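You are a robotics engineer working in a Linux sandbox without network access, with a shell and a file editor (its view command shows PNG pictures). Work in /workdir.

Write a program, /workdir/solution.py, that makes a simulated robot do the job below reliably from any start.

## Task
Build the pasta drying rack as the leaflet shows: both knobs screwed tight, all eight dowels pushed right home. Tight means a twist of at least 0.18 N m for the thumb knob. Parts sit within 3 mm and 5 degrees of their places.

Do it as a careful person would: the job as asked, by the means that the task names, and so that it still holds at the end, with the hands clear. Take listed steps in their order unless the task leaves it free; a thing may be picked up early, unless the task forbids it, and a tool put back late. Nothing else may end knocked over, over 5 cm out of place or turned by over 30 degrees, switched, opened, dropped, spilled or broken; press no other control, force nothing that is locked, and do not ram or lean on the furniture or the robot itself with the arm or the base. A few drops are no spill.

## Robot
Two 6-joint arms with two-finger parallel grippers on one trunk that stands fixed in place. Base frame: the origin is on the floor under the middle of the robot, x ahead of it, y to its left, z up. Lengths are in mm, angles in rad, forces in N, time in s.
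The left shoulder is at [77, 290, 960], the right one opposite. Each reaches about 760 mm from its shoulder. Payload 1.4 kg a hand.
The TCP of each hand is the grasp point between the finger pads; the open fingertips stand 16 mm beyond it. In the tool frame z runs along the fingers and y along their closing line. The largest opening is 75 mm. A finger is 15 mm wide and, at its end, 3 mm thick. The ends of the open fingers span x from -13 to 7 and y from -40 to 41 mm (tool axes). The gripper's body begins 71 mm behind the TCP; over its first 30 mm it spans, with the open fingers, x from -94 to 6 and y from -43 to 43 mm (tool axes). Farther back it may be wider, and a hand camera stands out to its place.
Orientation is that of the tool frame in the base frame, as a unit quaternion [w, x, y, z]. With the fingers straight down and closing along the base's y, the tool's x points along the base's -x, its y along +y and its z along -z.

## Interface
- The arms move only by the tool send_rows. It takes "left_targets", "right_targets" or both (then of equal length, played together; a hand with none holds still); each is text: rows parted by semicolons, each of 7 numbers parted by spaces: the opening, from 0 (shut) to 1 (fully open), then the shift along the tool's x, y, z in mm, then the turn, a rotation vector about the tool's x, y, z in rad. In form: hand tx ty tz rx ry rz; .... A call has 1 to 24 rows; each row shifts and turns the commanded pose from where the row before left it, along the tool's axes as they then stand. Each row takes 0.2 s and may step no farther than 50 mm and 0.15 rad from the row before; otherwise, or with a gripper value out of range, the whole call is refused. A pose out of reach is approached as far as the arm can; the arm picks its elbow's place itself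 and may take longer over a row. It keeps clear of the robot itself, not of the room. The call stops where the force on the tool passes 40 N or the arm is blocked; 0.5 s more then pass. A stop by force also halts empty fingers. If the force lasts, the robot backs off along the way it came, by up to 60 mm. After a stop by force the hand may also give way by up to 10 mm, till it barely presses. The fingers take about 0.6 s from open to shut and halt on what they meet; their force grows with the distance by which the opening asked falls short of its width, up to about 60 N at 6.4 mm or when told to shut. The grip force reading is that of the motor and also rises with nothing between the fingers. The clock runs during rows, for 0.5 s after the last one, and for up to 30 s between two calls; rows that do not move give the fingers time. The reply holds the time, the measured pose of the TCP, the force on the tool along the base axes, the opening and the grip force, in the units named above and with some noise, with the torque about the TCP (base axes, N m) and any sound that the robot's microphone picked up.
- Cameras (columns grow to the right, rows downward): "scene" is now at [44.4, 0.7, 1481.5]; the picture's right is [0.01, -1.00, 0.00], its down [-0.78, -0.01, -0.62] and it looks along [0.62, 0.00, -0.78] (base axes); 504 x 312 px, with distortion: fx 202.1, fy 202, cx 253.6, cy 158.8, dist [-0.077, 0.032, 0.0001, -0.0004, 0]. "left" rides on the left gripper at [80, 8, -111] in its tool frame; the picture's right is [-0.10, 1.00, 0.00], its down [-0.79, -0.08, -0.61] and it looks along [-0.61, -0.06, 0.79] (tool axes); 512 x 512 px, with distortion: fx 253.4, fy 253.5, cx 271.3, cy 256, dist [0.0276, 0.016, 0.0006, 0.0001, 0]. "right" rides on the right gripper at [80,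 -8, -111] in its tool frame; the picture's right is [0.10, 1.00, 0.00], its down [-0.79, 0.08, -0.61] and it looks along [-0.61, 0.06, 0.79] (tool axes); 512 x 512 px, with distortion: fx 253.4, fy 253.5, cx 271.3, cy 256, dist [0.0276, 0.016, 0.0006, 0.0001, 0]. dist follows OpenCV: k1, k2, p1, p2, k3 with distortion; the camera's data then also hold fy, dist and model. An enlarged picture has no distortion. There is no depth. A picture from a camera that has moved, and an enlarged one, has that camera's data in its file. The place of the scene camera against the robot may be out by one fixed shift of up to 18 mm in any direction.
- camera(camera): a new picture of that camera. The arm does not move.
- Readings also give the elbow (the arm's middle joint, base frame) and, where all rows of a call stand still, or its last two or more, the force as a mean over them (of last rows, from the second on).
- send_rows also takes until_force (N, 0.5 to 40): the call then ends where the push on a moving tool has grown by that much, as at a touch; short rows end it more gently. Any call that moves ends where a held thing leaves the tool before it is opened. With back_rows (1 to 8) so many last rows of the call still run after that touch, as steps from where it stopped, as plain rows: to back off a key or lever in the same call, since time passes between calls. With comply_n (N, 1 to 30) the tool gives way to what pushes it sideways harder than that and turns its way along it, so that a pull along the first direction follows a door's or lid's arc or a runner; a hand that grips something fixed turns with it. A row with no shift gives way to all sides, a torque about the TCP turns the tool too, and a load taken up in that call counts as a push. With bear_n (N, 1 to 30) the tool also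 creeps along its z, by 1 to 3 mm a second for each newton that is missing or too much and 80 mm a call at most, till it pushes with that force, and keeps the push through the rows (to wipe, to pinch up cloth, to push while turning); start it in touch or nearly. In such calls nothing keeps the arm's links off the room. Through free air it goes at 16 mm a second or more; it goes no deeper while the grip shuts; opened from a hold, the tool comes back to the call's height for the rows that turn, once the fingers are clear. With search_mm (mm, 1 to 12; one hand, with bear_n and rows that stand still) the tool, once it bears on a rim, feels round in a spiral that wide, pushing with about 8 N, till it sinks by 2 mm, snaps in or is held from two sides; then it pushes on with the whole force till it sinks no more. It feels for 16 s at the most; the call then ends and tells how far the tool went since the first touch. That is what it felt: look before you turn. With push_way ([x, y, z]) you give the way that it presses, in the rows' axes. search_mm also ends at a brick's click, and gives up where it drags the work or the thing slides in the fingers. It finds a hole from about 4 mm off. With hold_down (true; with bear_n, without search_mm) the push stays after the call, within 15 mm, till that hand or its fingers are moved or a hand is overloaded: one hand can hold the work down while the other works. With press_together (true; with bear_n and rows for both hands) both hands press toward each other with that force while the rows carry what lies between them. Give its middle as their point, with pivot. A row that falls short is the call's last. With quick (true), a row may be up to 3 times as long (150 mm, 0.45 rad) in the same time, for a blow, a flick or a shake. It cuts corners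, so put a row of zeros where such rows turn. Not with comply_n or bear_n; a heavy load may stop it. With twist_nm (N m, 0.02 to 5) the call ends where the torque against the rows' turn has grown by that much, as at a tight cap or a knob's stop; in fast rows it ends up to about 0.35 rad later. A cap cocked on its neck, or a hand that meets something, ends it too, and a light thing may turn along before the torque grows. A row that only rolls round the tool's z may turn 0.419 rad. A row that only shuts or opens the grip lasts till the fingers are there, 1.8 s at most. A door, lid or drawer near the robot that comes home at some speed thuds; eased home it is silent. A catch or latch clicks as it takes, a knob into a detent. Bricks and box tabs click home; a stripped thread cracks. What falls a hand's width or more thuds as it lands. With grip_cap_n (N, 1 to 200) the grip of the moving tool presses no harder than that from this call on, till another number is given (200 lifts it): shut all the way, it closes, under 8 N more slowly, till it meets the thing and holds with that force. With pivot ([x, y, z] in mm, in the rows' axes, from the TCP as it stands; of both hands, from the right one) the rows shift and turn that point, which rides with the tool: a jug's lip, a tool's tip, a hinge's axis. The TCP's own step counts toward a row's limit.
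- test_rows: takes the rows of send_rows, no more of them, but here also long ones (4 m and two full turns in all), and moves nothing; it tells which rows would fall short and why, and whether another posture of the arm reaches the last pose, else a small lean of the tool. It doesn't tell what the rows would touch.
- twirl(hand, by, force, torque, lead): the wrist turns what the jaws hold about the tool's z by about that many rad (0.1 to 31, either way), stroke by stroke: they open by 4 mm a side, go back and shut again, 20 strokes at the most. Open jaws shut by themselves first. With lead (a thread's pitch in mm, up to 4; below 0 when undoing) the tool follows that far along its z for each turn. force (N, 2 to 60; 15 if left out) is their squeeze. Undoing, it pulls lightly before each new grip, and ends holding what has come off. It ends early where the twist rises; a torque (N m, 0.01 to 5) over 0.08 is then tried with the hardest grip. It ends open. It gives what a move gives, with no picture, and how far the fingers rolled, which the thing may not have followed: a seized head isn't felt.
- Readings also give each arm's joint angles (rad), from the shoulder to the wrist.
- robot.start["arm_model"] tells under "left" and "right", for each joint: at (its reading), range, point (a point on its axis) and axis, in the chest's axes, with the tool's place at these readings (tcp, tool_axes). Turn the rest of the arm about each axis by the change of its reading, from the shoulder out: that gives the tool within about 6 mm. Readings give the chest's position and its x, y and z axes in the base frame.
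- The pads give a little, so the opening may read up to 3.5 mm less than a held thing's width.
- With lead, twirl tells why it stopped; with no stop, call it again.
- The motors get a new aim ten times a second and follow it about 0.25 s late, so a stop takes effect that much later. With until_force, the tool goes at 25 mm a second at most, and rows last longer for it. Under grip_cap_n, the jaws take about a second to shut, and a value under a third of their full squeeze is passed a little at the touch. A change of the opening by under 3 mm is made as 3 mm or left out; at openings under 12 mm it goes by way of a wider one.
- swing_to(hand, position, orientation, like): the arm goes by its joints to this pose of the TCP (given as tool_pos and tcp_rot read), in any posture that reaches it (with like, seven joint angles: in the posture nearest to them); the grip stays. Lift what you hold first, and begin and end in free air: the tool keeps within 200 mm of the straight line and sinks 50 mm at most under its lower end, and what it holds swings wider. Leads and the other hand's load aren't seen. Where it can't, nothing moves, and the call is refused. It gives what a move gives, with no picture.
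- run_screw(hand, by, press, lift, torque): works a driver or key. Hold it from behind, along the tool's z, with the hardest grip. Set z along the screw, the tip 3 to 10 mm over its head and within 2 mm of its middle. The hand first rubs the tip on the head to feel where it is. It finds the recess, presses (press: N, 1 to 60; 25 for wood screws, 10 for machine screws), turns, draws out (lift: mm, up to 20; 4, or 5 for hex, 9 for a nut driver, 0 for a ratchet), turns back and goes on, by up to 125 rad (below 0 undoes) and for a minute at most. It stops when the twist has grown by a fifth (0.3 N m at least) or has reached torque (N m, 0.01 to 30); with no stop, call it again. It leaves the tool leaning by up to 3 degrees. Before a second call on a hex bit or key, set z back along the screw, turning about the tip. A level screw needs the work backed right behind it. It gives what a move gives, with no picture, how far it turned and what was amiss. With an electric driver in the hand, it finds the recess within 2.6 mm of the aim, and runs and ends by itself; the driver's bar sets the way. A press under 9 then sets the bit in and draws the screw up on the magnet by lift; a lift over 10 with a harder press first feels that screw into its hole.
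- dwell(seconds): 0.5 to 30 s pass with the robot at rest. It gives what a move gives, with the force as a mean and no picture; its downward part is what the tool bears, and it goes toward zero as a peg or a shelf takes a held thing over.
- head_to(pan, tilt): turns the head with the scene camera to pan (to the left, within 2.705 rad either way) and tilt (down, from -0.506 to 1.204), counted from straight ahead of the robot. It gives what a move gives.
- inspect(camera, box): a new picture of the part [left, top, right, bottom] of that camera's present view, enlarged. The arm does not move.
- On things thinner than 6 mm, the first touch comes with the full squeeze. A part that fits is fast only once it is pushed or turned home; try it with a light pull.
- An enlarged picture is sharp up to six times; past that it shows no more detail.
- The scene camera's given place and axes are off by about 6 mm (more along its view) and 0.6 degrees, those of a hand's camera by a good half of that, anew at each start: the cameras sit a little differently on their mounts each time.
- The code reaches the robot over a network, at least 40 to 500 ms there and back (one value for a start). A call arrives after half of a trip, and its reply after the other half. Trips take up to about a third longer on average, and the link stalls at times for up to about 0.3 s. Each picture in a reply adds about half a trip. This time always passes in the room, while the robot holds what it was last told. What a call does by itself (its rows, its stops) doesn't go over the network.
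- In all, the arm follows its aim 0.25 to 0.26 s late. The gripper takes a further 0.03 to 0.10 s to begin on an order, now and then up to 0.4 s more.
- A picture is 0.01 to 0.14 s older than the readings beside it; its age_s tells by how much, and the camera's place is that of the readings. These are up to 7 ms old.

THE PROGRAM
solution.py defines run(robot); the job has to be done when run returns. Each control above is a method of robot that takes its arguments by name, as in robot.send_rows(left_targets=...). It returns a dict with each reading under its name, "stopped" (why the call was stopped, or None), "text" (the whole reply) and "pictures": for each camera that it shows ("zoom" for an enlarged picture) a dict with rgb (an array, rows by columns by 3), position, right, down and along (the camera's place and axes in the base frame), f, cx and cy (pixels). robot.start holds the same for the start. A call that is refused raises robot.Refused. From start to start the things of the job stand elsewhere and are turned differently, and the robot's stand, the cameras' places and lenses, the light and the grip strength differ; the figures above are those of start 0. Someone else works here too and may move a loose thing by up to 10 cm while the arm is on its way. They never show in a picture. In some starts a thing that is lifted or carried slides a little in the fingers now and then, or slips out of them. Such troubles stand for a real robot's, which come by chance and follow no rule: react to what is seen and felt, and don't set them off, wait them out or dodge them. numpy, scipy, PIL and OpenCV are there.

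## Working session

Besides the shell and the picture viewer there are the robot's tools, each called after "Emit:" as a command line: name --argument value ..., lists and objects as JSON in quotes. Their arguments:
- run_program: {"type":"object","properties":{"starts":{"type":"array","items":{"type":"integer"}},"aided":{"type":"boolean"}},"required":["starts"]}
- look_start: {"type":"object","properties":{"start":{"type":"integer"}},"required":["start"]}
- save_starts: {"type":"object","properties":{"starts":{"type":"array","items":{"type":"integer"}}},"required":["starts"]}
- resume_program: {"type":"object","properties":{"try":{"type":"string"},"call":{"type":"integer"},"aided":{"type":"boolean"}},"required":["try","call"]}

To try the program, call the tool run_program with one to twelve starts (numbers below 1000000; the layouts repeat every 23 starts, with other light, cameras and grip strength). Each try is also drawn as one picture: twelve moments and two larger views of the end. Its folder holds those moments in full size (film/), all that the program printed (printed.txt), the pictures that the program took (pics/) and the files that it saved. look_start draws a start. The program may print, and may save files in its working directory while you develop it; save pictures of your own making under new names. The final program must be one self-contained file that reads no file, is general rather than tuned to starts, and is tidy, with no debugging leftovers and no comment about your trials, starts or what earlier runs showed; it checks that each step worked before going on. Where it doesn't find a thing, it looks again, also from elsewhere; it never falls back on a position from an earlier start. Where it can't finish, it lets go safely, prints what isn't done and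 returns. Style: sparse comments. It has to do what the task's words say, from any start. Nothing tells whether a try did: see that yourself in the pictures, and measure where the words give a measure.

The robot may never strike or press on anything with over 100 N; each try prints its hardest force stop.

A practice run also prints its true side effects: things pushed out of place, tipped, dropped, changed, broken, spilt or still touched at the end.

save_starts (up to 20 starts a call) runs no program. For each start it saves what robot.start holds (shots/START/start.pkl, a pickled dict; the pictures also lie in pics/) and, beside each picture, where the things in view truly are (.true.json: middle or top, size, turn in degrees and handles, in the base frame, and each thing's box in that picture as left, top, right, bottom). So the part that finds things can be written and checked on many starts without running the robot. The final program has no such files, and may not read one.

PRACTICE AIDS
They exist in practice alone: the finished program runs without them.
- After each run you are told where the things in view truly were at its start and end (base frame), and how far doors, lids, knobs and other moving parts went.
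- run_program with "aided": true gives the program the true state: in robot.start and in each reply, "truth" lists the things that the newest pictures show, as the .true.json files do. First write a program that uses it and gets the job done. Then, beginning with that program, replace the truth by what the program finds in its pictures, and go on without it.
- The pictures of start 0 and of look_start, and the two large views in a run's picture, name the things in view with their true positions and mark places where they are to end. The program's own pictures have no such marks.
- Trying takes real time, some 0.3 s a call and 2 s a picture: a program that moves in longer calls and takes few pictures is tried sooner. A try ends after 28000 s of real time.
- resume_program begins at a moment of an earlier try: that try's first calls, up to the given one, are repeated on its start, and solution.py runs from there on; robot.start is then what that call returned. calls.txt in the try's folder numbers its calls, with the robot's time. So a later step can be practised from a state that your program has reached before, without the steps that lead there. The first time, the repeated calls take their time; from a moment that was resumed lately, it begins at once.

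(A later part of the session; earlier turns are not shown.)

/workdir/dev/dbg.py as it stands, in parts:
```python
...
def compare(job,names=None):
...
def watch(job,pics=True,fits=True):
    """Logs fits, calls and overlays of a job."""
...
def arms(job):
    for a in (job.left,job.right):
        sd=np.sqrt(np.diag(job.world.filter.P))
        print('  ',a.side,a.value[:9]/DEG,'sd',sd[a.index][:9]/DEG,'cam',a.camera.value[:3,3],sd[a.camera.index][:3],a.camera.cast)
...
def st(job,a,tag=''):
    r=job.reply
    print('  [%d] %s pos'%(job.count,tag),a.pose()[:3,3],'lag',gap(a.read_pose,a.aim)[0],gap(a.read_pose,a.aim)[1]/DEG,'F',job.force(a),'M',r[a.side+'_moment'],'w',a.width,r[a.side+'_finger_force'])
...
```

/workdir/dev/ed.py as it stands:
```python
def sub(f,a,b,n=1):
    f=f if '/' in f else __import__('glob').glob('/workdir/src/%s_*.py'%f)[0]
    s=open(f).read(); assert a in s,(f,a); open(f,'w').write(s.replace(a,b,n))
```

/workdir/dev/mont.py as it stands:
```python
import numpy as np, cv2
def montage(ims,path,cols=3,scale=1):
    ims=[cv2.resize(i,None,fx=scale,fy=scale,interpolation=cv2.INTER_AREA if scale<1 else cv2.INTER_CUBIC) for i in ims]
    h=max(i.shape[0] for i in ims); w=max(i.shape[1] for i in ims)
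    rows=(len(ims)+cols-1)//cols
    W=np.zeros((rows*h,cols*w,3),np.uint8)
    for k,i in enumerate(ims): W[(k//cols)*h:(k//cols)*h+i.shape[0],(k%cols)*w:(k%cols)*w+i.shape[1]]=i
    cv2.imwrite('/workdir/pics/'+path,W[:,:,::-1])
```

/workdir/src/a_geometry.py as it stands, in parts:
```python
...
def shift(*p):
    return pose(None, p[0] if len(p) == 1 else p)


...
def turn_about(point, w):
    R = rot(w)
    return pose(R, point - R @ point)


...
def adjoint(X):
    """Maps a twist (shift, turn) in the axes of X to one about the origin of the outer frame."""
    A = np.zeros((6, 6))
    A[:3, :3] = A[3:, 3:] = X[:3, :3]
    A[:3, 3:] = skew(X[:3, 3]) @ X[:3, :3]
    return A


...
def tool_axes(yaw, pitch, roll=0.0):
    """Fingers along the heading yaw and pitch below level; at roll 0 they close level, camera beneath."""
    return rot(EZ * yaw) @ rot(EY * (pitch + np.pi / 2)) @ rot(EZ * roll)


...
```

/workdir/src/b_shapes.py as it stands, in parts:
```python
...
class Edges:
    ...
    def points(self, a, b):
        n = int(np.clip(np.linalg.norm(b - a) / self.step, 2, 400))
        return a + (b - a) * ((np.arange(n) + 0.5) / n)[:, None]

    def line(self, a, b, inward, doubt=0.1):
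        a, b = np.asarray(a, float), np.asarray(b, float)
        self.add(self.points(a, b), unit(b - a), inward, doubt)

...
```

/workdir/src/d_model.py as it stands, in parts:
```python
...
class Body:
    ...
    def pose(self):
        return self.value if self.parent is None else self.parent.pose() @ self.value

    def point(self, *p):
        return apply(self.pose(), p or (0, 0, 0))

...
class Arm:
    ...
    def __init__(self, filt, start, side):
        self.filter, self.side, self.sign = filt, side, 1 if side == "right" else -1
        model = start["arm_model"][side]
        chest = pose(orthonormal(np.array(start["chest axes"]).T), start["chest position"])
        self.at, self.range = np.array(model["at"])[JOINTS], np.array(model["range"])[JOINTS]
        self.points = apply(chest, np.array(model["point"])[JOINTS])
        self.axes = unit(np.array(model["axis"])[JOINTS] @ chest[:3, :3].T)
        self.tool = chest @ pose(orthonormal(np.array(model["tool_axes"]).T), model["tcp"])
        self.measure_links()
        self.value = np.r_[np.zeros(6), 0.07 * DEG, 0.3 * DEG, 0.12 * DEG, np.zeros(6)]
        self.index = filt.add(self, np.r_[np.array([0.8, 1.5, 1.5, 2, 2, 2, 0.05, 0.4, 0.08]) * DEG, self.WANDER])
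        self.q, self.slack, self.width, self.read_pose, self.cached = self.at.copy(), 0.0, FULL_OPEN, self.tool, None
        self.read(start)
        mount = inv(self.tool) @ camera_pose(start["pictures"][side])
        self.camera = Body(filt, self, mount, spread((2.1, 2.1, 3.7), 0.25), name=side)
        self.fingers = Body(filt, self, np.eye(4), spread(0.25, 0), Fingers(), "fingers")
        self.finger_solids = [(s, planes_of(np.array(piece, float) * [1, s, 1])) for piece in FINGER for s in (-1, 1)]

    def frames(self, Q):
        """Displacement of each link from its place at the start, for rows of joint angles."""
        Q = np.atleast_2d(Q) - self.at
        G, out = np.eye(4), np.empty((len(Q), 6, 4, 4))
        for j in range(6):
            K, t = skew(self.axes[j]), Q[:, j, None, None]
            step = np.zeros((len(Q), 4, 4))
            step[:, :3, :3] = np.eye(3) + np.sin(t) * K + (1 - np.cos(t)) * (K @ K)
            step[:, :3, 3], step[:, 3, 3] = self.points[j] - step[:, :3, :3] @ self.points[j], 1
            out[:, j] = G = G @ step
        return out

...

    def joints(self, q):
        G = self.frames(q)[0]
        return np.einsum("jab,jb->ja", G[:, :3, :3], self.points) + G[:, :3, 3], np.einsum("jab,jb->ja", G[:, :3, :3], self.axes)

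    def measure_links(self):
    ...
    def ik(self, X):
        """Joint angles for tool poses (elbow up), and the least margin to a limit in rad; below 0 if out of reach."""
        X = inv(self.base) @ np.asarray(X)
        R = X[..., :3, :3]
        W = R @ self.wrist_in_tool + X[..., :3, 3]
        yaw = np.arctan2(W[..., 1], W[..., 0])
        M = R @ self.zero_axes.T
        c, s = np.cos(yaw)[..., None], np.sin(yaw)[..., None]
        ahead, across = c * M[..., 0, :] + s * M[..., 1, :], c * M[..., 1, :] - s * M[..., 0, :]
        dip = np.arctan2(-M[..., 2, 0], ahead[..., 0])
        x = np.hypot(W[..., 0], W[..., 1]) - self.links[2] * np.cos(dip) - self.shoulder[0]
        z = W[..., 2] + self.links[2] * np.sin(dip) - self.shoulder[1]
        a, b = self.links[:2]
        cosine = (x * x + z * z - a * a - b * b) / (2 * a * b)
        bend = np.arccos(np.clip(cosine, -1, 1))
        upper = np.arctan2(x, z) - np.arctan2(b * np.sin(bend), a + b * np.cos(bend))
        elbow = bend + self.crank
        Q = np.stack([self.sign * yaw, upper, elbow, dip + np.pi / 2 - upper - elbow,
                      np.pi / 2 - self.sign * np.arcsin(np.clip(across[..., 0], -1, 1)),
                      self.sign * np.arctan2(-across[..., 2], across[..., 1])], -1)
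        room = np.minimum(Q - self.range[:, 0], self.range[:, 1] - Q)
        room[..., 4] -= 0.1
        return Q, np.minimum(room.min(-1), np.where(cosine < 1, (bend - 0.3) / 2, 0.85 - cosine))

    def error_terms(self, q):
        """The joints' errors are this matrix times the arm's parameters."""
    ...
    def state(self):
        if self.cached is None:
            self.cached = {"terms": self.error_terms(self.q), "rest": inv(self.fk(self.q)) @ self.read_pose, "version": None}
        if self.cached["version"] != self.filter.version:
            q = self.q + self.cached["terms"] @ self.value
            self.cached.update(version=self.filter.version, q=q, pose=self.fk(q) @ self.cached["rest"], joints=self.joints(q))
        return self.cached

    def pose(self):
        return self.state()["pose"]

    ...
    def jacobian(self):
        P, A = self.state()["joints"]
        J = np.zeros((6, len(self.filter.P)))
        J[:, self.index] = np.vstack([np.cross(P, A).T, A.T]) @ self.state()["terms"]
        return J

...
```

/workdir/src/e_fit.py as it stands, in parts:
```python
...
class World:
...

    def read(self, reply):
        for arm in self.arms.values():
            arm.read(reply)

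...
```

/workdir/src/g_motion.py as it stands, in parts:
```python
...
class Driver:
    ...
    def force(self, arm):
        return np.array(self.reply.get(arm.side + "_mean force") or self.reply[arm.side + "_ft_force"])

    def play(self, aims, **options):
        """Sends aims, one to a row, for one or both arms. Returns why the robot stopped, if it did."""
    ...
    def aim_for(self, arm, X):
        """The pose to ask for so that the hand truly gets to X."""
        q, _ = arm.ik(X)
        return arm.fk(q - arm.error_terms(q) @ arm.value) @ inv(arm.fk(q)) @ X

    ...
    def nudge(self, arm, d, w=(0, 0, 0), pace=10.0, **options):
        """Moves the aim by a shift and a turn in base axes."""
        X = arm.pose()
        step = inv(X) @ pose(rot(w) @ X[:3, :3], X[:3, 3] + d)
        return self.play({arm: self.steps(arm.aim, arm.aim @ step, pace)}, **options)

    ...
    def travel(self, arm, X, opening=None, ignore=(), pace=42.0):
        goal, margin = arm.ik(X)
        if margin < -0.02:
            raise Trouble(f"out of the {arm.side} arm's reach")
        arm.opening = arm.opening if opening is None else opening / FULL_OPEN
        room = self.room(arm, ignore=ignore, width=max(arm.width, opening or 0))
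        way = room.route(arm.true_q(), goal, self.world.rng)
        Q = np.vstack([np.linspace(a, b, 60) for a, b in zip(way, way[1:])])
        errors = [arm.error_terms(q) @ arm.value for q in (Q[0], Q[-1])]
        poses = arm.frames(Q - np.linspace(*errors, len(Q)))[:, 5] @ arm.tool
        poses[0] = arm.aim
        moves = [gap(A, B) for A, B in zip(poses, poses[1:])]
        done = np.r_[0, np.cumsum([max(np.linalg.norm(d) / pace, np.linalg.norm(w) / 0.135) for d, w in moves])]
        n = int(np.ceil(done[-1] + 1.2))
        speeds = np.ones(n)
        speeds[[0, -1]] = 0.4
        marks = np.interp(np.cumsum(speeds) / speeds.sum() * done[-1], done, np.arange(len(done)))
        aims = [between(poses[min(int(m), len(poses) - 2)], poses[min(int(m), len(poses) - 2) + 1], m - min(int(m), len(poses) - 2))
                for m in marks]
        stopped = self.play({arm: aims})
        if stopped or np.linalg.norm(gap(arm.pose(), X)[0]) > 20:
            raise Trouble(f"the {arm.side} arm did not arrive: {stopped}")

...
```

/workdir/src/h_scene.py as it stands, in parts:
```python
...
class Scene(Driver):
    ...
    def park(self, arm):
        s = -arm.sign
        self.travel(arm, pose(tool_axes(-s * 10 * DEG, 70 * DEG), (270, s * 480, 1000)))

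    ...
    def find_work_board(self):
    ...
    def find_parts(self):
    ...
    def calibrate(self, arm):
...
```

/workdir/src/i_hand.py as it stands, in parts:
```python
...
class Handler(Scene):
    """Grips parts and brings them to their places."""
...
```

```bash
cd /workdir; cat src/h_scene.py src/i_hand.py dev/dbg.py dev/ed.py dev/show.py dev/reach.py; cat solution.py; cat dev/cal3.py dev/cal2.py
```

```text
from g_motion import *

ON_BOARD = spread((5, 5, 0.15), (0.06, 0.06, 3))
MAY_TILT = spread((5, 5, 2), (2, 0.8, 3))


class Scene(Driver):
    """Finds the parts and learns the errors of the arms and cameras."""

    def park(self, arm):
        s = -arm.sign
        self.travel(arm, pose(tool_axes(-s * 10 * DEG, 70 * DEG), (270, s * 480, 1000)))

    def overview(self):
        """Enlarged pictures from the head that together cover the work area."""
        B = self.board.pose()
        tiles = [corners((-250, y - 170, 0), (170, y + 170, 0)) for y in (-300, 0, 300)]
        return [v for v in (self.view(self.world.head, apply(B, tile), 5) for tile in tiles) if v]

    def find_work_board(self):
        for pan, tilt in ((0.0, 0.95), (0.3, 0.95), (-0.3, 0.95), (0.0, 0.7), (0.0, 1.15)):
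            self.call("head_to", pan=pan, tilt=tilt)
            picture = self.frames["scene"] = self.call("camera", camera="scene")["pictures"]["scene"]
            if self.world.head is None:
                self.world.head = Body(self.world.filter, None, np.eye(4), np.zeros(6), name="scene")
            self.world.head.place(None, camera_pose(picture), spread((11, 11, 14), 0.45))
            view = View(picture, self.world.head)
            cast = colour_cast(view.rgb)
            if cast is None:
                continue
            view.camera.cast = cast
            X = find_board(view)
            if X is not None and view.shows(apply(X, Board().corners), 8).all():
                self.board = self.world.add("board", Board(), None, X, spread(18, (0.02, 0.02, 1.2)))
                return
        raise Trouble("the work board was not found")

    def find_parts(self):
        views = self.overview()
        self.world.fit(views)
        survey, add = Survey(self.world, views, self.board), self.world.add
        half_turn = np.arange(-90, 90, 3.0) * DEG
        (score, X), = survey.search("red", *slab_pattern(250, 120, 20), half_turn)
        self.foot = add("foot", Foot(), self.board, X @ shift(0, 0, FOOT[2] / 2), ON_BOARD)
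        (score, X), = survey.search("red", *slab_pattern(240, 44, 30, 9), half_turn, bonus=survey.without(X, FOOT[:2] / 2))
        self.beam = add("beam", Beam(), self.board, X @ shift(0, 0, BEAM[2] / 2), ON_BOARD)
        self.posts, self.dowels, self.knobs = [], [], []
        taken = 0
        for score, X in survey.search("wood", *POST_PATTERN, count=2, bonus=survey.mean("dark", HOLDER_PATTERN, 0)):
            holder = add("holder", Holder(), self.board, X, spread((5, 5, 0), (0, 0, 1)))
            self.posts.append(add("post", Post(), holder, np.eye(4), spread((0.4, 0.4, 0.1), (0.6, 0.6, 1))))
            taken = taken + survey.without(X, (30, 30))
        for score, X in survey.search("wood", *slab_pattern(150, 12, 15, 8), half_turn, count=8, apart=12):
            rest = add("rest", Rest(), self.board, X, spread((5, 5, 0), (0, 0, 2)))
            self.dowels.append(add("dowel", Dowel(), rest, shift(0, 0, DOWEL_REST), spread((0.5, 0.5, 0.2), (0, 0.1, 0.2))))
            taken = taken + survey.without(X, (70, 30))
        plain = np.maximum(survey.mean("grey", KNOB_TOP, 0), survey.mean("dark", KNOB_TOP, 0))
        for score, X in survey.search("dark", *KNOB_PATTERN, count=2, apart=14, bonus=taken + 0.5 * plain):
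            self.knobs.append(add("knob", Knob(), self.board, X, spread((5, 5, 0.15), (0.1, 0.1, 0))))
        for body in self.world.bodies:
            if body.shape.colour and body is not self.board:
                self.world.fit(views, [body])

    def vantage(self, arm, points, azimuth, elevation, distance=260.0, roll=0.0, keep_off=None):
        """Brings a hand's camera to the clear place nearest to the wish (in degrees and mm) that shows the points."""
        points = np.atleast_2d(points)
        steps = (range(-48, 49, 12), range(-24, 25, 8), (-40, 0, 40, 90, 150), (-40, -20, 0, 20, 40))
        away = np.stack(np.meshgrid(*steps), -1).reshape(-1, 4)
        wish = away[np.argsort(np.linalg.norm(away * (1, 1.3, 0.25, 0.5), axis=1))] + (azimuth, elevation + 90, distance, roll)
        sight = Rotation.from_euler("ZYZ", wish[:, [0, 1, 3]], degrees=True).as_matrix()
        eyes = points.mean(0) - sight[:, :, 2] * wish[:, 2:3]
        X = np.tile(np.eye(4), (len(wish), 1, 1))
        X[:, :3, :3] = sight @ rot(EY * 17 * DEG)
        X[:, :3, 3] = eyes - X[:, :3, :3] @ arm.camera.value[:3, 3]
        Q, margin = arm.ik(X)
        good = np.flatnonzero(margin > 0.08)[:400]
        if len(good):
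            good = good[self.room(arm, keep_off=keep_off).clearance(Q[good]) > 28]
        occluders = self.world.occluders(arm.camera, arm)
        for k in good[:60]:
            if self.world.hidden(eyes[k], points + unit(eyes[k] - points) * 20, occluders).mean() < 0.3:
                self.travel(arm, X[k])
                return True
        return False

    def look(self, points, cameras, border=25.0, bodies=None):
        """Fits the model to enlarged pictures of the points from each camera that shows them."""
        points, views = np.atleast_2d(points), []
        for camera in cameras:
            eye = camera.point()
            around = np.vstack([points + unit(eye - points) * 22 + d for d in corners((-12,) * 3, (12,) * 3)])
            if not self.world.hidden(eye, around, self.world.occluders(camera)).all():
                views.append(self.view(camera, points, border))
        views = [v for v in views if v]
        return self.world.fit(views, bodies) if views else {}

    def calibrate(self, arm):
        target = self.board.point(0, -arm.sign * 60, 35)
        for azimuth, elevation, distance, roll in ((20, 50, 400, 0), (70, 30, 330, 45), (-5, 25, 330, -45), (50, 65, 290, -50),
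                                                   (15, 55, 290, 60)):
            if self.vantage(arm, target, arm.sign * azimuth, elevation, distance, arm.sign * roll):
                view = self.view(arm.camera)
                cast = colour_cast(view.rgb)
                if cast is not None and not arm.camera.cast.any():
                    arm.camera.cast = cast
                self.world.fit([view], [arm.fingers], 0.75)
                self.world.fit([view])
from h_scene import *

JOSTLED = spread((1.5, 1.5, 0), (0, 0, 1))
IN_GRIP = spread((0.6, 2.5, 0.6), (1.5, 1, 2))
SLIDES = spread((0.5, 0.05, 0.5), (0.1, 0.6, 0.1))


class Handler(Scene):
    """Grips parts and brings them to their places."""

    def margin(self, arm, poses):
        return arm.ik(np.array(poses))[1].min()

    def pick(self, arm, body, grip, opening, width, pins, back=45.0):
        """Takes a body with the tool at the pose grip of its frame; pins are its points that end midway between the pads."""
        self.travel(arm, body.pose() @ grip @ shift(0, 0, -back), opening)
        body.loosen(JOSTLED, flat(body.point()))
        report = self.look(apply(body.pose(), body.shape.corners), [arm.camera], 15)
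        if report.get(body, (0, 0))[0] < 0.6:
            raise Trouble(f"the {body.name} is not where it was")
        X = body.pose() @ grip
        self.line(arm, X @ shift(0, 0, -20))
        self.line(arm, X, 10)
        self.settle(arm, X, 1.0)
        self.grip(arm, 0)
        if not width - 4.5 < arm.width < width + 2:
            raise Trouble(f"the {body.name} is not in the fingers")
        body.attach(arm)
        body.loosen(IN_GRIP, arm.pose())
        for point in pins:
            body.pin(np.array(point, float), EY, 0.0, 0.25)

    def hand_for(self, arm, body, X):
        """The tool pose that puts a held body at X."""
        return X @ inv(body.pose()) @ arm.pose()
import sys,pickle,time,os,glob,traceback; sys.path.insert(0,'/workdir/src')
import importlib
last=sorted(glob.glob('/workdir/src/[a-z]_*.py'))[-1]
globals().update({k:v for k,v in vars(importlib.import_module(os.path.basename(last)[:-3])).items() if not k.startswith('__')})
from mont import montage
np.set_printoptions(precision=2,suppress=True,linewidth=200)
def overlay(w,view,bodies=None):
    bodies=[b for b in bodies or w.bodies if b.known and b.shape.colour]
    im=view.rgb.astype(np.uint8).copy()
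    s=w.matches(view,bodies,3)
    for u,o,st,sg in zip(s['uv'],s['offset'],s['strength'],s['sigma']):
        ok=st>.2 and abs(o)<0.8+1.3*sg
        cv2.circle(im,tuple((u*16).astype(int).tolist()),14,(0,255,0) if ok else (255,0,255),-1,cv2.LINE_AA,4)
    return im
CENTRE={'post':(0,0,112),'knob':(0,0,8.5),'board':(0,0,2)}
def compare(job,names=None):
    out=[]
    for b in job.world.bodies:
        if not b.shape.colour or not b.known or (names and b.name not in names): continue
        c=b.point(*CENTRE.get(b.name,(0,0,0)))
        ts=[t for t in job.truth.values() if t['name'].endswith(b.name)]
        if ts:
            t=min(ts,key=lambda t:np.linalg.norm(c-t['centre']))
            out.append('%s %s'%(b.name,np.round(c-t['centre'],1)))
    print('  est-true:',' '.join(out))
def watch(job,pics=True,fits=True):
    """Logs fits, calls and overlays of a job."""
    job.truth={}; job.count=0; job.nfit=0; t0=time.time()
    os.makedirs('ov',exist_ok=True)
    fit=job.world.fit; call=job.call
    def call2(name,**k):
        r=call(name,**k); job.count+=1
        if r.get('truth') is not None and 'pictures' in r and r['pictures']:
            if job.truth_clock!=job.reply['clock']: job.truth={}
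            job.truth_clock=job.reply['clock']
            for t in r['truth']: job.truth[t['name'],tuple(t['centre'])]=t
        if r.get('stopped'): print('  [%d] STOPPED'%job.count,r['stopped'])
        return r
    def fit2(views,bodies=None,*a):
        t=time.time(); rep=fit(views,bodies,*a); job.nfit+=1
        if fits: print('  fit%d [%d] %s t=%.0f (%.1fs) s=%.1f'%(job.nfit,job.count,'+'.join(v.camera.name[0]+'%.0f'%(v.f[0]/250) for v in views),job.reply['clock'],time.time()-t,job.world.surprise),' '.join('%s:%.2f/%d'%(b.name[:2],a,n) for b,(a,n) in rep.items() if n>2))
        if pics:
            for i,v in enumerate(views): cv2.imwrite('ov/%03d_%d.jpg'%(job.nfit,i),overlay(job.world,v,bodies)[:,:,::-1],[1,92])
        return rep
    job.truth_clock=-1; job.call=call2; job.world.fit=fit2; job.world.surprise=0
def arms(job):
    for a in (job.left,job.right):
        sd=np.sqrt(np.diag(job.world.filter.P))
        print('  ',a.side,a.value[:9]/DEG,'sd',sd[a.index][:9]/DEG,'cam',a.camera.value[:3,3],sd[a.camera.index][:3],a.camera.cast)
def save(job,name):
    """Checkpoint for resume_program."""
    d={k:v for k,v in job.__dict__.items() if k not in ('robot','call')}
    fit=job.world.__dict__.pop('fit')
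    os.makedirs('/workdir/ck',exist_ok=True)
    pickle.dump(d,open('/workdir/ck/%s.pkl'%name,'wb'))
    job.world.fit=fit
    print('CHECKPOINT',name,'call',job.count,'t',job.reply['clock'])
def load(cls,robot,name,**k):
    job=cls.__new__(cls); job.__dict__.update(pickle.load(open('/workdir/ck/%s.pkl'%name,'rb'))); job.robot=robot
    c,n=job.count,job.nfit
    print('LOADED',name,'call',c,'t',job.reply['clock'],'robot t',robot.start.get('clock'))
    watch(job,**k); job.count,job.nfit=c,n
    return job
def st(job,a,tag=''):
    r=job.reply
    print('  [%d] %s pos'%(job.count,tag),a.pose()[:3,3],'lag',gap(a.read_pose,a.aim)[0],gap(a.read_pose,a.aim)[1]/DEG,'F',job.force(a),'M',r[a.side+'_moment'],'w',a.width,r[a.side+'_finger_force'])
def say(job):
    print('   >>',' | '.join(l for l in job.reply['text'].split('\n') if not l.startswith(('left_','right_','chest','head'))))
def sub(f,a,b,n=1):
    f=f if '/' in f else __import__('glob').glob('/workdir/src/%s_*.py'%f)[0]
    s=open(f).read(); assert a in s,(f,a); open(f,'w').write(s.replace(a,b,n))
import sys,glob,cv2
from mont import montage
run=sorted(glob.glob('/workdir/runs/%03d_*'%int(sys.argv[1])))[0]
fs=[]
for a in sys.argv[2:]:
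    if a.startswith('p'): fs+=sorted(glob.glob(run+'/pics/%03d_*.png'%int(a[1:])))
    elif '_' in a: n,i=a.split('_'); fs+=glob.glob(run+'/ov/%03d_%s.jpg'%(int(n),i))
    else: fs+=sorted(glob.glob(run+'/ov/%03d_*.jpg'%int(a)))
print([f.split('/')[-1] for f in fs])
montage([cv2.imread(f)[:,:,::-1] for f in fs],'m.png',3 if len(fs)!=4 else 2)
import sys; sys.path.insert(0,'/workdir/src')
from h_scene import *
import pickle
np.set_printoptions(precision=2,suppress=True,linewidth=200)
s=pickle.load(open('/workdir/shots/1/start.pkl','rb'))
w=World(s); L,R=w.arms['left'],w.arms['right']
if __name__=='__main__':
    print(R.links,R.wrist_in_tool,R.shoulder,R.crank)
    for z in (990,925,770):
        print('z',z)
        for r in range(330,700,30):
            out=[]
            for p in (20,30,40,45,50,55,60,70,80):
                ys=np.arange(-180,180,3)
                X=np.array([pose(tool_axes(y*DEG,p*DEG),(60+r,-300,z)) for y in ys])
                m=R.ik(X)[1]>0.03
                k=60
                while k<119 and m[k]: k+=1
                out.append('%d:%3d'%(p,ys[k]-3 if m[60] else -1))
            print(r,' '.join(out))
import sys; sys.path.insert(0,'/workdir/dev')
from dbg import *
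def run(robot):
    j=Handler(robot); watch(j,pics=False,fits=False)
    j.park(j.left); j.park(j.right)
    j.find_work_board(); j.find_parts()
    w=j.world
    for b in w.bodies:
        if b.shape.colour and b.name!='board':
            c=b.point(*CENTRE.get(b.name,(0,0,0)))
            t=min([t for t in j.truth.values() if t['name'].endswith(b.name)],key=lambda t:np.linalg.norm(c-t['centre']))
            J=b.jacobian(); H=J[:3]-skew(c)@J[3:]
            w.filter.measure(H,t['centre']-c,0.4 if b.name!='knob' else 1)
    compare(j)
    free=Body(w.filter,None,np.eye(4),np.zeros(6),name='free')
    rng=np.random.default_rng(1); log=[]
    def shot(a,tag):
        v=j.view(a.camera)
        if not a.camera.cast.any():
            c=colour_cast(v.rgb)
            if c is not None: a.camera.cast=c
        w.fit([v],[a.fingers],0.75)
        z=j.view(a.camera,apply(j.foot.pose(),j.foot.shape.corners),30)
        w.fit([v]) if len([l for l in log if l['side']==a.side])<3 else None
        free.place(None,a.camera.pose(),spread(8,1.2)); free.cast=a.camera.cast
        oc=w.occluders; w.occluders=lambda c,wo=None: oc(a.camera)
        vs=[x for x in (v,z) if x]
        for x in vs: x.camera=free
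        rep=w.fit(vs[:1]); rep=w.fit(vs); del w.occluders
        log.append(dict(side=a.side,tag=tag,q=a.q.copy(),read=a.read_pose,aim=a.aim,cam=free.pose(),P=w.filter.P[free.index,free.index].copy(),agree=rep.get(j.foot),slack=a.slack))
    for a in (j.right,j.left):
        for k in range(22):
            if j.vantage(a,j.board.point(0,0,30),a.sign*rng.uniform(-10,80),rng.uniform(20,70),rng.uniform(280,420),rng.uniform(-90,90)):
                shot(a,'new')
                if k%7==3:
                    q=a.ik(a.aim)[0]
                    for s in (1,-1):
                        j.play({a:[a.fk(q+s*DEG*np.array([2,1.5,-2,3,3,3])),a.fk(q+s*DEG*np.array([1,.7,-1,1.5,1.5,1.5])),a.fk(q)]}); shot(a,'from%d'%s)
        j.park(a)
    pickle.dump((log,{k:v for k,v in robot.start.items() if k!='truth'},{a.side:a.camera.value for a in (j.left,j.right)}),open('log.pkl','wb'))
    compare(j); arms(j)
from reach import *
import glob
log,start,mount=pickle.load(open(glob.glob('/workdir/runs/%03d_*/log.pkl'%int(sys.argv[1]))[0],'rb'))
w=World(start)
def cols(a,l):
    q=l['q']; P,A=a.joints(q); S=np.vstack([np.cross(P,A).T,A.T])*DEG
    T=a.error_terms(q); tq=T[:,6]+T[:,7]
    c={}
    c['off']=(S,2.)
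    c['sagbig']=(S@T[:,6:7],.2); c['sagsmall']=(S@T[:,7:8],.6); c['play1']=(S@T[:,8:9],.2)
    c['sageach']=(S[:,1:]*tq[1:],.2)
    c['base']=(np.eye(6)[:,:3],6.)
    c['tilt']=(np.array([np.r_[np.cross(P[0],e),e] for e in (EX,EY)]).T*DEG,1.)
    c['len']=(np.array([np.r_[unit(P[k+1]-P[k]),0,0,0] for k in (1,2,3)]).T,3.)
    c['scale']=(S*(q-[0.4,0,1.8,.7,1.2,0])/DEG,.01)
    c['sin']=(np.c_[S*np.sin(q),S*np.cos(q)],.5)
    c['sin2']=(np.c_[S*np.sin(2*q),S*np.cos(2*q)],.3)
    c['playw']=(S[:,3:]*np.tanh(tq[3:]/.03),.2)
    c['mount']=(adjoint(l['cam'])*[1,1,1,DEG*.3,DEG*.3,DEG*.3],.5)
    c['skew']=(np.array([np.r_[np.cross(P[k],e),e] for k in range(1,6) for e in (unit(np.cross(A[k],[.3,.5,.8])),unit(np.cross(A[k],np.cross(A[k],[.3,.5,.8]))))]).T*DEG,.3)
    return c
B=['off','sagbig','sagsmall','play1','mount']
for side in ('right','left'):
    a=w.arms[side]; L=[l for l in log if l['side']==side]; C=[cols(a,l) for l in L]
    for extra in ([],['base'],['tilt'],['len'],['scale'],['sin'],['sageach'],['playw'],['base','tilt'],['base','len'],['base','scale'],['base','sageach'],['base','tilt','len'],['base','tilt','len','sin','sageach','playw']):
        keys=B+extra; sg=np.concatenate([[C[0][k][1]]*C[0][k][0].shape[1] for k in keys]); x=np.zeros(len(sg))
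        for it in range(3):
            Hs=[];rs=[];raw=[]
            for l,c in zip(L,C):
                H=np.hstack([c[k][0] for k in keys])
                qo=x[:6]*DEG
                X0=a.fk(l['q']+qo)@inv(a.fk(l['q']))@l['read']@mount[side]
                E=inv(X0)@l['cam']; r=np.r_[E[:3,3],rotvec(E[:3,:3])]
                H=adjoint(inv(l['cam']))@H; r=r+H[:,:6]@x[:6]
                Wt=np.linalg.inv(np.linalg.cholesky(l['P']+np.diag([.05,.05,.05]+[(.03*DEG)**2]*3)))
                Hs.append(Wt@H); rs.append(Wt@r); raw.append((H,r))
            H=np.vstack(Hs); r=np.concatenate(rs)
            A=H.T@H+np.diag(1/sg**2); x=np.linalg.solve(A,H.T@r)
        res=np.array([r-H@x for H,r in raw]); Hh=np.vstack(Hs)
        chi=((np.concatenate(rs)-Hh@x)**2).sum()+((x/sg)**2).sum()
        print(side,extra,'chi %.0f/%d'%(chi,res.size),'rms',res.std(0)[:3],res.std(0)[3:]/DEG,'\n      off',x[:6],'s',x[6:9],'extra',x[15:27])
from reach import *
import glob
log,start,mount=pickle.load(open(glob.glob('/workdir/runs/%03d_*/log.pkl'%int(sys.argv[1]))[0],'rb'))
w=World(start)
for side in ('right','left'):
    a=w.arms[side]; print(side)
    for l in log:
        if l['side']!=side: continue
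        X=l['cam']@inv(mount[side]); q=a.ik(X)[0]-a.ik(l['read'])[0]
        T=a.error_terms(l['q'])
        print('%-6s'%l['tag'],'q',np.round(l['q']/DEG),'err',q/DEG,'tq',T[:,6]+T[:,7],'sd %.2f %.2f'%(np.sqrt(np.trace(l['P'][:3,:3])),np.sqrt(np.trace(l['P'][3:,3:]))/DEG),'%.1f'%l['slack'])
```

View /workdir/start0/pics/000_scene.png

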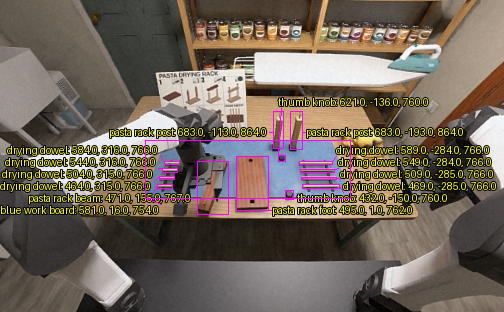

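```bash
cd /workdir/dev; cat > /tmp/e.py <<'EOF'
from ed import sub
sub('d','''        self.measure_links()
        self.value = np.r_[np.zeros(6), 0.07 * DEG, 0.3 * DEG, 0.12 * DEG, np.zeros(6)]
        self.index = filt.add(self, np.r_[np.array([0.8, 1.5, 1.5, 2, 2, 2, 0.05, 0.4, 0.08]) * DEG, self.WANDER])
''','''        self.value = np.r_[np.zeros(11), 0.04 * DEG, 0.3 * DEG, 0.12 * DEG, np.zeros(6)]
        self.index = filt.add(self, np.r_[5, 5, 5, np.array([0.8, 0.8, 1, 1.5, 1.5, 2, 2, 2, 0.04, 0.3, 0.05]) * DEG, self.WANDER])
        self.measure_links()
''')
sub('d','''    def frames(self, Q):
        """Displacement of each link from its place at the start, for rows of joint angles."""
        Q = np.atleast_2d(Q) - self.at
        G, out = np.eye(4), np.empty((len(Q), 6, 4, 4))''','''    def stand(self):
        """How far the whole arm is truly shifted and tilted from where its readings put it."""
        return shift(self.value[:3]) @ turn_about(self.points[0], np.r_[self.value[3:5], 0])

    def frames(self, Q):
        """Displacement of each link from its place at the start, for rows of joint angles."""
        Q = np.atleast_2d(Q) - self.at
        G, out = self.stand(), np.empty((len(Q), 6, 4, 4))''')
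sub('d','''        X = inv(self.base) @ np.asarray(X)''','''        X = inv(self.stand() @ self.base) @ np.asarray(X)''')
sub('d','''    def joints(self, q):''','''    def as_read(self, q):
        """The pose that the robot reckons for these joint angles."""
        return inv(self.stand()) @ self.fk(q)

    def motors_for(self, read_pose):
        return self.ik(self.stand() @ read_pose)[0]

    def joints(self, q):''')
sub('d','''    def read(self, reply):''','''    def errors(self, q):
        return self.error_terms(q) @ self.value[5:]

    def read(self, reply):''')
sub('d','''"rest": inv(self.fk(self.q)) @ self.read_pose''','''"rest": inv(self.as_read(self.q)) @ self.read_pose''')
sub('d','''q = self.q + self.cached["terms"] @ self.value''','''q = self.q + self.cached["terms"] @ self.value[5:]''')
sub('d','''        J[:, self.index] = np.vstack([np.cross(P, A).T, A.T]) @ self.state()["terms"]
''','''        J[:, self.index] = np.c_[adjoint(shift(P[0]))[:, :5], np.vstack([np.cross(P, A).T, A.T]) @ self.state()["terms"]]
''')
sub('g','''        return arm.fk(q - arm.error_terms(q) @ arm.value) @ inv(arm.fk(q)) @ X''','''        return arm.as_read(q - arm.errors(q)) @ inv(arm.fk(q)) @ X''')
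sub('g','''        errors = [arm.error_terms(q) @ arm.value for q in (Q[0], Q[-1])]
        poses = arm.frames(Q - np.linspace(*errors, len(Q)))[:, 5] @ arm.tool''','''        poses = inv(arm.stand()) @ arm.frames(Q - np.linspace(arm.errors(Q[0]), arm.errors(Q[-1]), len(Q)))[:, 5] @ arm.tool''')
sub('/workdir/dev/dbg.py','''print('  ',a.side,a.value[:9]/DEG,'sd',sd[a.index][:9]/DEG,''','''print('  ',a.side,a.value[:3],a.value[3:14]/DEG,'sd',sd[a.index][:3],sd[a.index][3:14]/DEG,''')
EOF
PYTHONPATH=/workdir/dev python3 /tmp/e.py
cat > /workdir/solution.py <<'EOF'
import sys; sys.path.insert(0,'/workdir/dev')
from dbg import *
def run(robot):
    j=Handler(robot); watch(j,pics=False,fits=False)
    j.park(j.left); j.park(j.right)
    j.find_work_board(); j.find_parts()
    a=j.right; j.calibrate(a); compare(j); arms(j)
    log=[]
    def rec(tag):
        r=j.reply
        log.append(dict(tag=tag,q=a.q.copy(),qr=a.motors_for(a.read_pose),qa=a.motors_for(a.aim),F=j.force(a),F1=np.array(r['right_ft_force']),M=np.array(r['right_moment']),t=r['clock'],X=a.read_pose))
    def go(qs,tag): 
        j.play({a:[a.as_read(q) for q in qs]}); rec(tag)
    j.travel(a,pose(tool_axes(25*DEG,45*DEG),(430,-20,930)))
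    q0=a.motors_for(a.aim); rec('start')
    print(j.reply['text'])
    q=q0.copy()
    for n,s in ((20,1),(35,-1),(35,1)):
        for k in range(n):
            q=q+s*0.06*DEG; go([q],'ramp')
    for k in range(5): go([q]*5,'wait')
    for s in (-1,1):
        for k in range(10):
            q=q+s*0.3*DEG; go([q],'ramp2')
    for s in (-1,1):
        for k in range(3):
            go(np.linspace(q,q+s*2*DEG,6)[1:],'ramp3'); q=q+s*2*DEG
    # press on the board
    X=pose(tool_axes(20*DEG,55*DEG),j.board.point(-20,-200,40))
    j.travel(a,X@shift(0,0,-30),0); j.line(a,X)
    for k in range(14):
        j.nudge(a,(0,0,-6)); rec('press'); st(j,a)
    for d in ((8,0,0),(-8,0,0),(-8,0,0),(8,0,0),(0,8,0),(0,-8,0),(0,-8,0),(0,8,0)):
        j.nudge(a,d); rec('side'); st(j,a)
    for e in (EX,EY,EZ):
        for s in (1,-1,-1,1):
            j.nudge(a,(0,0,0),e*s*3*DEG); rec('turn'); st(j,a)
    j.nudge(a,(0,0,100),pace=30); rec('off')
    pickle.dump((log,{k:v for k,v in robot.start.items() if k!='truth'}),open('log.pkl','wb'))
EOF
```

```text
(no output)
```

Emit:
run_program --starts '[7]' --aided true

```text
start 7: the program ran to its end; ended at 217 s after 174 calls; force stops 2, the hardest at 42 N; side effects: none; picture: runs/015_start7/film.png
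truly, at the start (base frame, mm): pasta rack foot middle [460.0, 38.0, 762.0], turned -90.0 degrees; pasta rack post middle [541.0, -91.0, 864.0], turned -90.0 degrees; pasta rack post middle [541.0, -171.0, 864.0], turned -90.0 degrees; pasta rack beam middle [459.0, 193.0, 767.0], turned -90.0 degrees; drying dowel middle [323.0, 337.0, 766.0], turned -180.0 degrees; drying dowel middle [363.0, 338.0, 766.0], turned -180.0 degrees; drying dowel middle [403.0, 338.0, 766.0], turned -180.0 degrees; drying dowel middle [443.0, 338.0, 766.0], turned -180.0 degrees; drying dowel middle [327.0, -263.0, 766.0], turned -180.0 degrees; drying dowel middle [367.0, -262.0, 766.0], turned -180.0 degrees; drying dowel middle [407.0, -262.0, 766.0], turned -180.0 degrees; drying dowel middle [447.0, -262.0, 766.0], turned -180.0 degrees; thumb knob middle [445.0, -124.0, 760.0], turned 164.0 degrees; thumb knob middle [303.0, -111.0, 760.0], turned -24.0 degrees; blue work board middle [440.0, 38.0, 754.0], turned -90.0 degrees
truly, at the end (base frame, mm): pasta rack foot middle [460.0, 38.0, 762.0], turned -90.0 degrees; pasta rack post middle [541.0, -91.0, 864.0], turned -90.0 degrees; pasta rack post middle [541.0, -171.0, 864.0], turned -90.0 degrees; pasta rack beam middle [459.0, 193.0, 767.0], turned -90.0 degrees; drying dowel middle [323.0, 337.0, 766.0], turned -180.0 degrees; drying dowel middle [363.0, 338.0, 766.0], turned -180.0 degrees; drying dowel middle [403.0, 338.0, 766.0], turned -180.0 degrees; drying dowel middle [443.0, 338.0, 766.0], turned -180.0 degrees; drying dowel middle [327.0, -263.0, 766.0], turned -180.0 degrees; drying dowel middle [367.0, -262.0, 766.0], turned -180.0 degrees; drying dowel middle [407.0, -262.0, 766.0], turned -180.0 degrees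; drying dowel middle [447.0, -262.0, 766.0], turned -180.0 degrees; thumb knob middle [445.0, -124.0, 760.0], turned 164.0 degrees; thumb knob middle [303.0, -111.0, 760.0], turned -24.0 degrees; blue work board middle [440.0, 38.0, 754.0], turned -90.0 degrees; checked towel middle [575.0, 570.0, 764.0], its own corners [[472.0, 656.0, 745.0], [549.0, 576.0, 741.0], [693.0, 578.0, 741.0], [609.0, 462.0, 742.0]], 16% lying open
-7.   -1.58 -0.58] [-0.52  1.16 -0.22] F [ 3.  -0.4  0. ] M [0.01, 0.1, 0.05] w 0.0 0.1
  [156]  pos [ 415.62 -163.64  770.2 ] lag [-7.4  -0.94 -0.5 ] [-0.53  1.63 -0.07] F [ 3.9  0.7 -0.8] M [-0.01, 0.05, 0.09] w 0.0 0.1
  [157]  pos [ 415.86 -163.57  769.75] lag [-0.2   0.45 -0.15] [-0.17  0.7   0.11] F [-4.5 -1.3  4. ] M [0.0, -0.09, -0.04] w 0.0 0.1
  [158]  pos [ 416.13 -158.61  770.84] lag [-0.09  2.15 -1.15] [-0.13  0.71  0.  ] F [-2.1 -1.9  2. ] M [-0.06, 0.02, 0.05] w 0.0 0.0
  [159]  pos [ 417.38 -161.7   770.94] lag [-1.79 -1.25 -1.36] [-0.32  0.71 -0.19] F [-0.3  1.1  0.5] M [-0.04, 0.03, -0.04] w 0.0 0.0
  [160]  pos [ 417.04 -165.42  770.13] lag [-1.35 -5.44 -0.64] [-0.91  0.49 -0.52] F [ 1.6  2.3 -0.9] M [0.01, 0.0, -0.05] w 0.0 0.0
  [161]  pos [ 416.65 -164.63  769.75] lag [-0.44  0.26 -0.24] [-0.67  0.61 -0.17] F [-1.9 -1.3  0.4] M [0.05, -0.04, 0.04] w 0.0 0.0
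  [162]  pos [ 416.47 -164.36  770.05] lag [-0.84  1.56 -0.64] [ 0.42  0.83 -0.04] F [0.  1.3 3.9] M [-0.1, 0.12, -0.01] w 0.0 0.2
  [163]  pos [ 416.75 -165.23  769.94] lag [-0.54  0.86 -0.44] [-0.56  1.01  0.01] F [-5.7 -2.2  4. ] M [0.06, 0.02, -0.02] w 0.0 0.0
  [164]  pos [ 416.75 -164.05  769.88] lag [-0.54 -0.44 -0.24] [-0.75  0.73  0.17] F [-2.8 -1.9  1.8] M [0.11, -0.02, 0.04] w 0.0 0.0
  [165]  pos [ 417.09 -161.58  770.23] lag [-1.44 -1.34 -0.74] [-0.25  0.74 -0.39] F [ 0.1  0.1 -0.3] M [-0.04, -0.07, -0.01] w 0.0 0.0
  [166]  pos [ 416.9  -160.9   770.16] lag [-1.34 -2.04 -0.54] [-0.28  1.05 -0.4 ] F [-5.8 -2.7  1.8] M [0.02, -0.11, -0.02] w 0.0 0.0
  [167]  pos [ 416.31 -161.64  769.54] lag [-0.24 -2.34 -0.04] [-0.65  0.3  -0.42] F [-0.9 -0.7  8.6] M [-0.06, 0.17, 0.11] w 0.0 0.1
  [168]  pos [ 416.07 -162.73  769.6 ] lag [ 0.26 -1.64 -0.24] [-0.79  0.1  -0.35] F [-1.1 -0.8  5.4] M [-0.06, 0.17, -0.01] w 0.0 0.1
  [169]  pos [ 415.99 -162.18  769.81] lag [-0.34 -0.74 -0.34] [-0.58  1.05 -0.36] F [-2.2 -0.3  1.5] M [0.03, -0.09, -0.02] w 0.0 0.1
  [170]  pos [ 416.35 -162.35  769.79] lag [-0.74 -0.54 -0.34] [-0.2   1.04 -0.06] F [-1.9 -0.5  2.1] M [-0.01, -0.04, -0.03] w 0.0 0.1
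  [171]  pos [ 416.79 -163.13  769.72] lag [-0.64 -1.04 -0.24] [-0.66  0.94 -0.4 ] F [-4.7 -3.8  3.8] M [0.0, 0.09, 0.02] w 0.0 0.0
  [172]  pos [ 417.59 -164.47  769.67] lag [-1.34  0.06 -0.14] [-0.55  0.91 -0.3 ] F [-3.5 -1.1  1.6] M [0.04, -0.08, 0.06] w 0.0 0.1
  [173]  pos [ 417.45 -163.6   769.84] lag [-1.64  0.26 -0.34] [-0.21  1.09  0.37] F [0.5 0.4 0.2] M [-0.06, 0.09, -0.04] w 0.0 0.1
```

```bash
cd /workdir; cat runs/015_start7/printed.txt | cut -c1-260 | head -60; cat > dev/fr1.py <<'EOF'
from reach import *
import glob
import matplotlib
EOF
python3 -c "import matplotlib" 
```

```text
  est-true: board [-1.8 -3.7  0.8] foot [-1.5 -3.5  0.8] beam [-1.4 -3.   0.9] post [ 0.4 -5.4  0.8] post [ 0.2 -4.6  0.8] dowel [-0.9 -0.2  0.8] dowel [-0.7 -0.9  0.8] dowel [-0.5 -0.8  0.8] dowel [-0.9 -0.8  0.8] dowel [-1.5 -6.2  0.8] dowel [-1.7 -6.2  0.9]
   left [0. 0. 0.] [0.   0.   0.   0.   0.   0.   0.   0.   0.04 0.3  0.12] sd [5. 5. 5.] [0.8  0.8  1.   1.5  1.5  2.   2.   2.   0.04 0.3  0.05] cam [  80.49    8.43 -111.38] [2.1 2.1 3.7] [0. 0.]
   right [-0.45 -3.03  0.9 ] [-0.12 -0.91 -0.24  0.86 -0.27  0.95  0.78  0.76  0.02  0.17  0.12] sd [4.49 4.44 4.52] [0.29 0.36 0.42 0.44 0.43 0.38 0.22 0.31 0.04 0.2  0.04] cam [  76.64   -5.18 -103.41] [0.51 0.3  0.33] [ 0.04 -0.02]
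clock: 32.7
left_tool_pos: [269.0, 482.5, 1000.1]
left_tcp_rot: [0.171, 0.085, 0.981, -0.016]
left_ft_force: [0.6, 0.8, 0.7]
left_moment: [0.07, 0.03, 0.01]
left_grip_width: 75.0
left_finger_force: 0.2
left_joint angles: [-0.763, -0.07, 0.0, 1.799, 1.203, 1.295, -0.906]
left_elbow: [60.8, 300.8, 1223.0]
right_tool_pos: [429.5, -14.9, 931.2]
right_tcp_rot: [0.373, -0.206, 0.9, 0.096]
right_ft_force: [-2.9, -3.5, -0.5]
right_moment: [0.03, 0.07, 0.0]
right_grip_width: 75.0
right_finger_force: 0.0
right_joint angles: [0.695, 0.271, 0.0, 1.873, 0.22, 1.724, 0.182]
right_elbow: [129.1, -242.0, 1214.0]
right joints allow a turn about the tool's z of: [1.92, -2.269]
chest position: [-0.1, -0.1, 960.0]
chest axes: [[1.0, 0.0, 0.0], [0.0, 1.0, 0.0], [0.0, 0.0, 1.0]]
head pan, tilt: [-0.002, 0.951]
  [140]  pos [ 418.18 -164.59  786.6 ] lag [ 1.17 -1.15  0.19] [ 0.33 -0.11 -0.22] F [-1.   0.1  1.4] M [-0.07, 0.05, 0.01] w 0.0 39.4
  [141]  pos [ 420.32 -163.61  782.35] lag [-0.87 -2.02 -1.61] [ 0.15  0.23 -0.25] F [-2.  -0.4  3. ] M [0.0, 0.09, 0.0] w 0.0 38.9
  [142]  pos [ 420.26 -163.65  776.23] lag [-0.73 -1.91 -1.5 ] [ 0.17  0.12 -0.26] F [-0.1  1.   2. ] M [0.0, 0.11, -0.06] w 0.0 39.0
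  [143]  pos [ 421.1  -163.38  771.2 ] lag [-1.49 -2.1  -2.5 ] [ 0.15  0.23 -0.25] F [0.9 0.6 3.8] M [-0.01, 0.15, -0.04] w 0.0 39.6
  [144]  pos [ 421.51 -163.68  769.48] lag [-1.85 -1.68 -6.8 ] [-0.    0.46 -0.29] F [-6.1 -2.7  9.8] M [-0.08, 0.09, 0.1] w 0.0 39.5
  [145]  pos [ 421.62 -163.98  769.07] lag [ -1.94  -1.29 -12.4 ] [-0.07  0.44 -0.08] F [-5.3 -0.3 14. ] M [-0.13, 0.17, -0.03] w 0.0 39.1
  [146]  pos [ 421.48 -163.91  768.66] lag [ -1.63  -1.7  -18.  ] [-0.16  0.54 -0.21] F [-9.3 -4.3 19.7] M [-0.13, 0.18, -0.07] w 0.0 39.4
  [147]  pos [ 421.1  -163.1   768.05] lag [ -1.23  -2.42 -23.4 ] [-0.16  0.68 -0.33] F [-15.7  -5.5  26.8] M [-0.11, 0.18, 0.04] w 0.0 40.2
  [148]  pos [ 421.5  -164.22  767.35] lag [ -1.64  -1.25 -28.7 ] [-0.21  0.78 -0.22] F [-16.4  -7.   31.8] M [-0.12, 0.22, -0.01] w 0.0 39.3
  [149] STOPPED stopped in row 1 (right hand): the force on the tool passed its limit at 42 N (the readings are from after the stop); the commanded pose is now the measured one
  [149]  pos [ 423.22 -163.27  768.92] lag [0. 0. 0.] [0. 0. 0.] F [-3.6 -0.3  7.1] M [0.03, 0.03, -0.05] w 0.7 2.7
  [150]  pos [ 423.29 -163.2   769.32] lag [ 0.16 -0.41 -6.4 ] [-0.1   0.13 -0.16] F [-5.  -2.7 10.8] M [0.0, 0.07, 0.04] w 0.2 2.0
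  [151]  pos [ 423.32 -162.21  768.7 ] lag [  0.2   -1.32 -11.8 ] [-0.04  0.03 -0.27] F [-8.4 -3.4 16.3] M [-0.06, 0.12, 0.02] w 0.2 1.0
  [152]  pos [ 423.32 -162.51  768.2 ] lag [  0.26  -0.93 -17.3 ] [-0.1   0.13 -0.16] F [-10.1  -4.4  23.3] M [-0.13, 0.27, 0.01] w 0.2 0.7
  [153]  pos [ 423.71 -163.12  767.6 ] lag [ -0.1   -0.25 -22.7 ] [-0.1   0.13 -0.16] F [-16.1  -6.   28.8] M [-0.07, 0.19, -0.02] w 0.2 1.0
  [154] STOPPED stopped in row 1 (right hand): the force on the tool passed its limit at 40 N (the readings are from after the stop); the commanded pose is now the measured one
  [154]  pos [ 423.66 -163.23  769.78] lag [0. 0. 0.] [0. 0. 0.] F [1.1 0.1 1.5] M [-0.06, 0.04, -0.01] w 0.2 1.4
  [155]  pos [ 422.98 -162.44  770.2 ] lag [-7.   -1.58 -0.58] [-0.52  1.16 -0.22] F [ 3.  -0.4  0. ] M [0.01, 0.1, 0.05] w 0.0 0.1
  [156]  pos [ 415.62 -163.64  770.2 ] lag [-7.4  -0.94 -0.5 ] [-0.53  1.63 -0.07] F [ 3.9  0.7 -0.8] M [-0.01, 0.05, 0.09] w 0.0 0.1
  [157]  pos [ 415.86 -163.57  769.75] lag [-0.2   0.45 -0.15] [-0.17  0.7   0.11] F [-4.5 -1.3  4. ] M [0.0, -0.09, -0.04] w 0.0 0.1
  [158]  pos [ 416.13 -158.61  770.84] lag [-0.09  2.15 -1.15] [-0.13  0.71  0.  ] F [-2.1 -1.9  2. ] M [-0.06, 0.02, 0.05] w 0.0 0.0
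  [159]  pos [ 417.38 -161.7   770.94] lag [-1.79 -1.25 -1.36] [-0.32  0.71 -0.19] F [-0.3  1.1  0.5] M [-0.04, 0.03, -0.04] w 0.0 0.0
  [160]  pos [ 417.04 -165.42  770.13] lag [-1.35 -5.44 -0.64] [-0.91  0.49 -0.52] F [ 1.6  2.3 -0.9] M [0.01, 0.0, -0.05] w 0.0 0.0
  [161]  pos [ 416.65 -164.63  769.75] lag [-0.44  0.26 -0.24] [-0.67  0.61 -0.17] F [-1.9 -1.3  0.4] M [0.05, -0.04, 0.04] w 0.0 0.0
  [162]  pos [ 416.47 -164.36  770.05] lag [-0.84  1.56 -0.64] [ 0.42  0.83 -0.04] F [0.  1.3 3.9] M [-0.1, 0.12, -0.01] w 0.0 0.2
  [163]  pos [ 416.75 -165.23  769.94] lag [-0.54  0.86 -0.44] [-0.56  1.01  0.01] F [-5.7 -2.2  4. ] M [0.06, 0.02, -0.02] w 0.0 0.0
  [164]  pos [ 416.75 -164.05  769.88] lag [-0.54 -0.44 -0.24] [-0.75  0.73  0.17] F [-2.8 -1.9  1.8] M [0.11, -0.02, 0.04] w 0.0 0.0
  [165]  pos [ 417.09 -161.58  770.23] lag [-1.44 -1.34 -0.74] [-0.25  0.74 -0.39] F [ 0.1  0.1 -0.3] M [-0.04, -0.07, -0.01] w 0.0 0.0
  [166]  pos [ 416.9  -160.9   770.16] lag [-1.34 -2.04 -0.54] [-0.28  1.05 -0.4 ] F [-5.8 -2.7  1.8] M [0.02, -0.11, -0.02] w 0.0 0.0
  [167]  pos [ 416.31 -161.64  769.54] lag [-0.24 -2.34 -0.04] [-0.65  0.3  -0.42] F [-0.9 -0.7  8.6] M [-0.06, 0.17, 0.11] w 0.0 0.1
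  [168]  pos [ 416.07 -162.73  769.6 ] lag [ 0.26 -1.64 -0.24] [-0.79  0.1  -0.35] F [-1.1 -0.8  5.4] M [-0.06, 0.17, -0.01] w 0.0 0.1
  [169]  pos [ 415.99 -162.18  769.81] lag [-0.34 -0.74 -0.34] [-0.58  1.05 -0.36] F [-2.2 -0.3  1.5] M [0.03, -0.09, -0.02] w 0.0 0.1
  [170]  pos [ 416.35 -162.35  769.79] lag [-0.74 -0.54 -0.34] [-0.2   1.04 -0.06] F [-1.9 -0.5  2.1] M [-0.01, -0.04, -0.03] w 0.0 0.1
  [171]  pos [ 416.79 -163.13  769.72] lag [-0.64 -1.04 -0.24] [-0.66  0.94 -0.4 ] F [-4.7 -3.8  3.8] M [0.0, 0.09, 0.02] w 0.0 0.0
  [172]  pos [ 417.59 -164.47  769.67] lag [-1.34  0.06 -0.14] [-0.55  0.91 -0.3 ] F [-3.5 -1.1  1.6] M [0.04, -0.08, 0.06] w 0.0 0.1
  [173]  pos [ 417.45 -163.6   769.84] lag [-1.64  0.26 -0.34] [-0.21  1.09  0.37] F [0.5 0.4 0.2] M [-0.06, 0.09, -0.04] w 0.0 0.1Traceback (most recent call last):
  File "<string>", line 1, in <module>
    import matplotlib
ModuleNotFoundError: No module named 'matplotlib'
```

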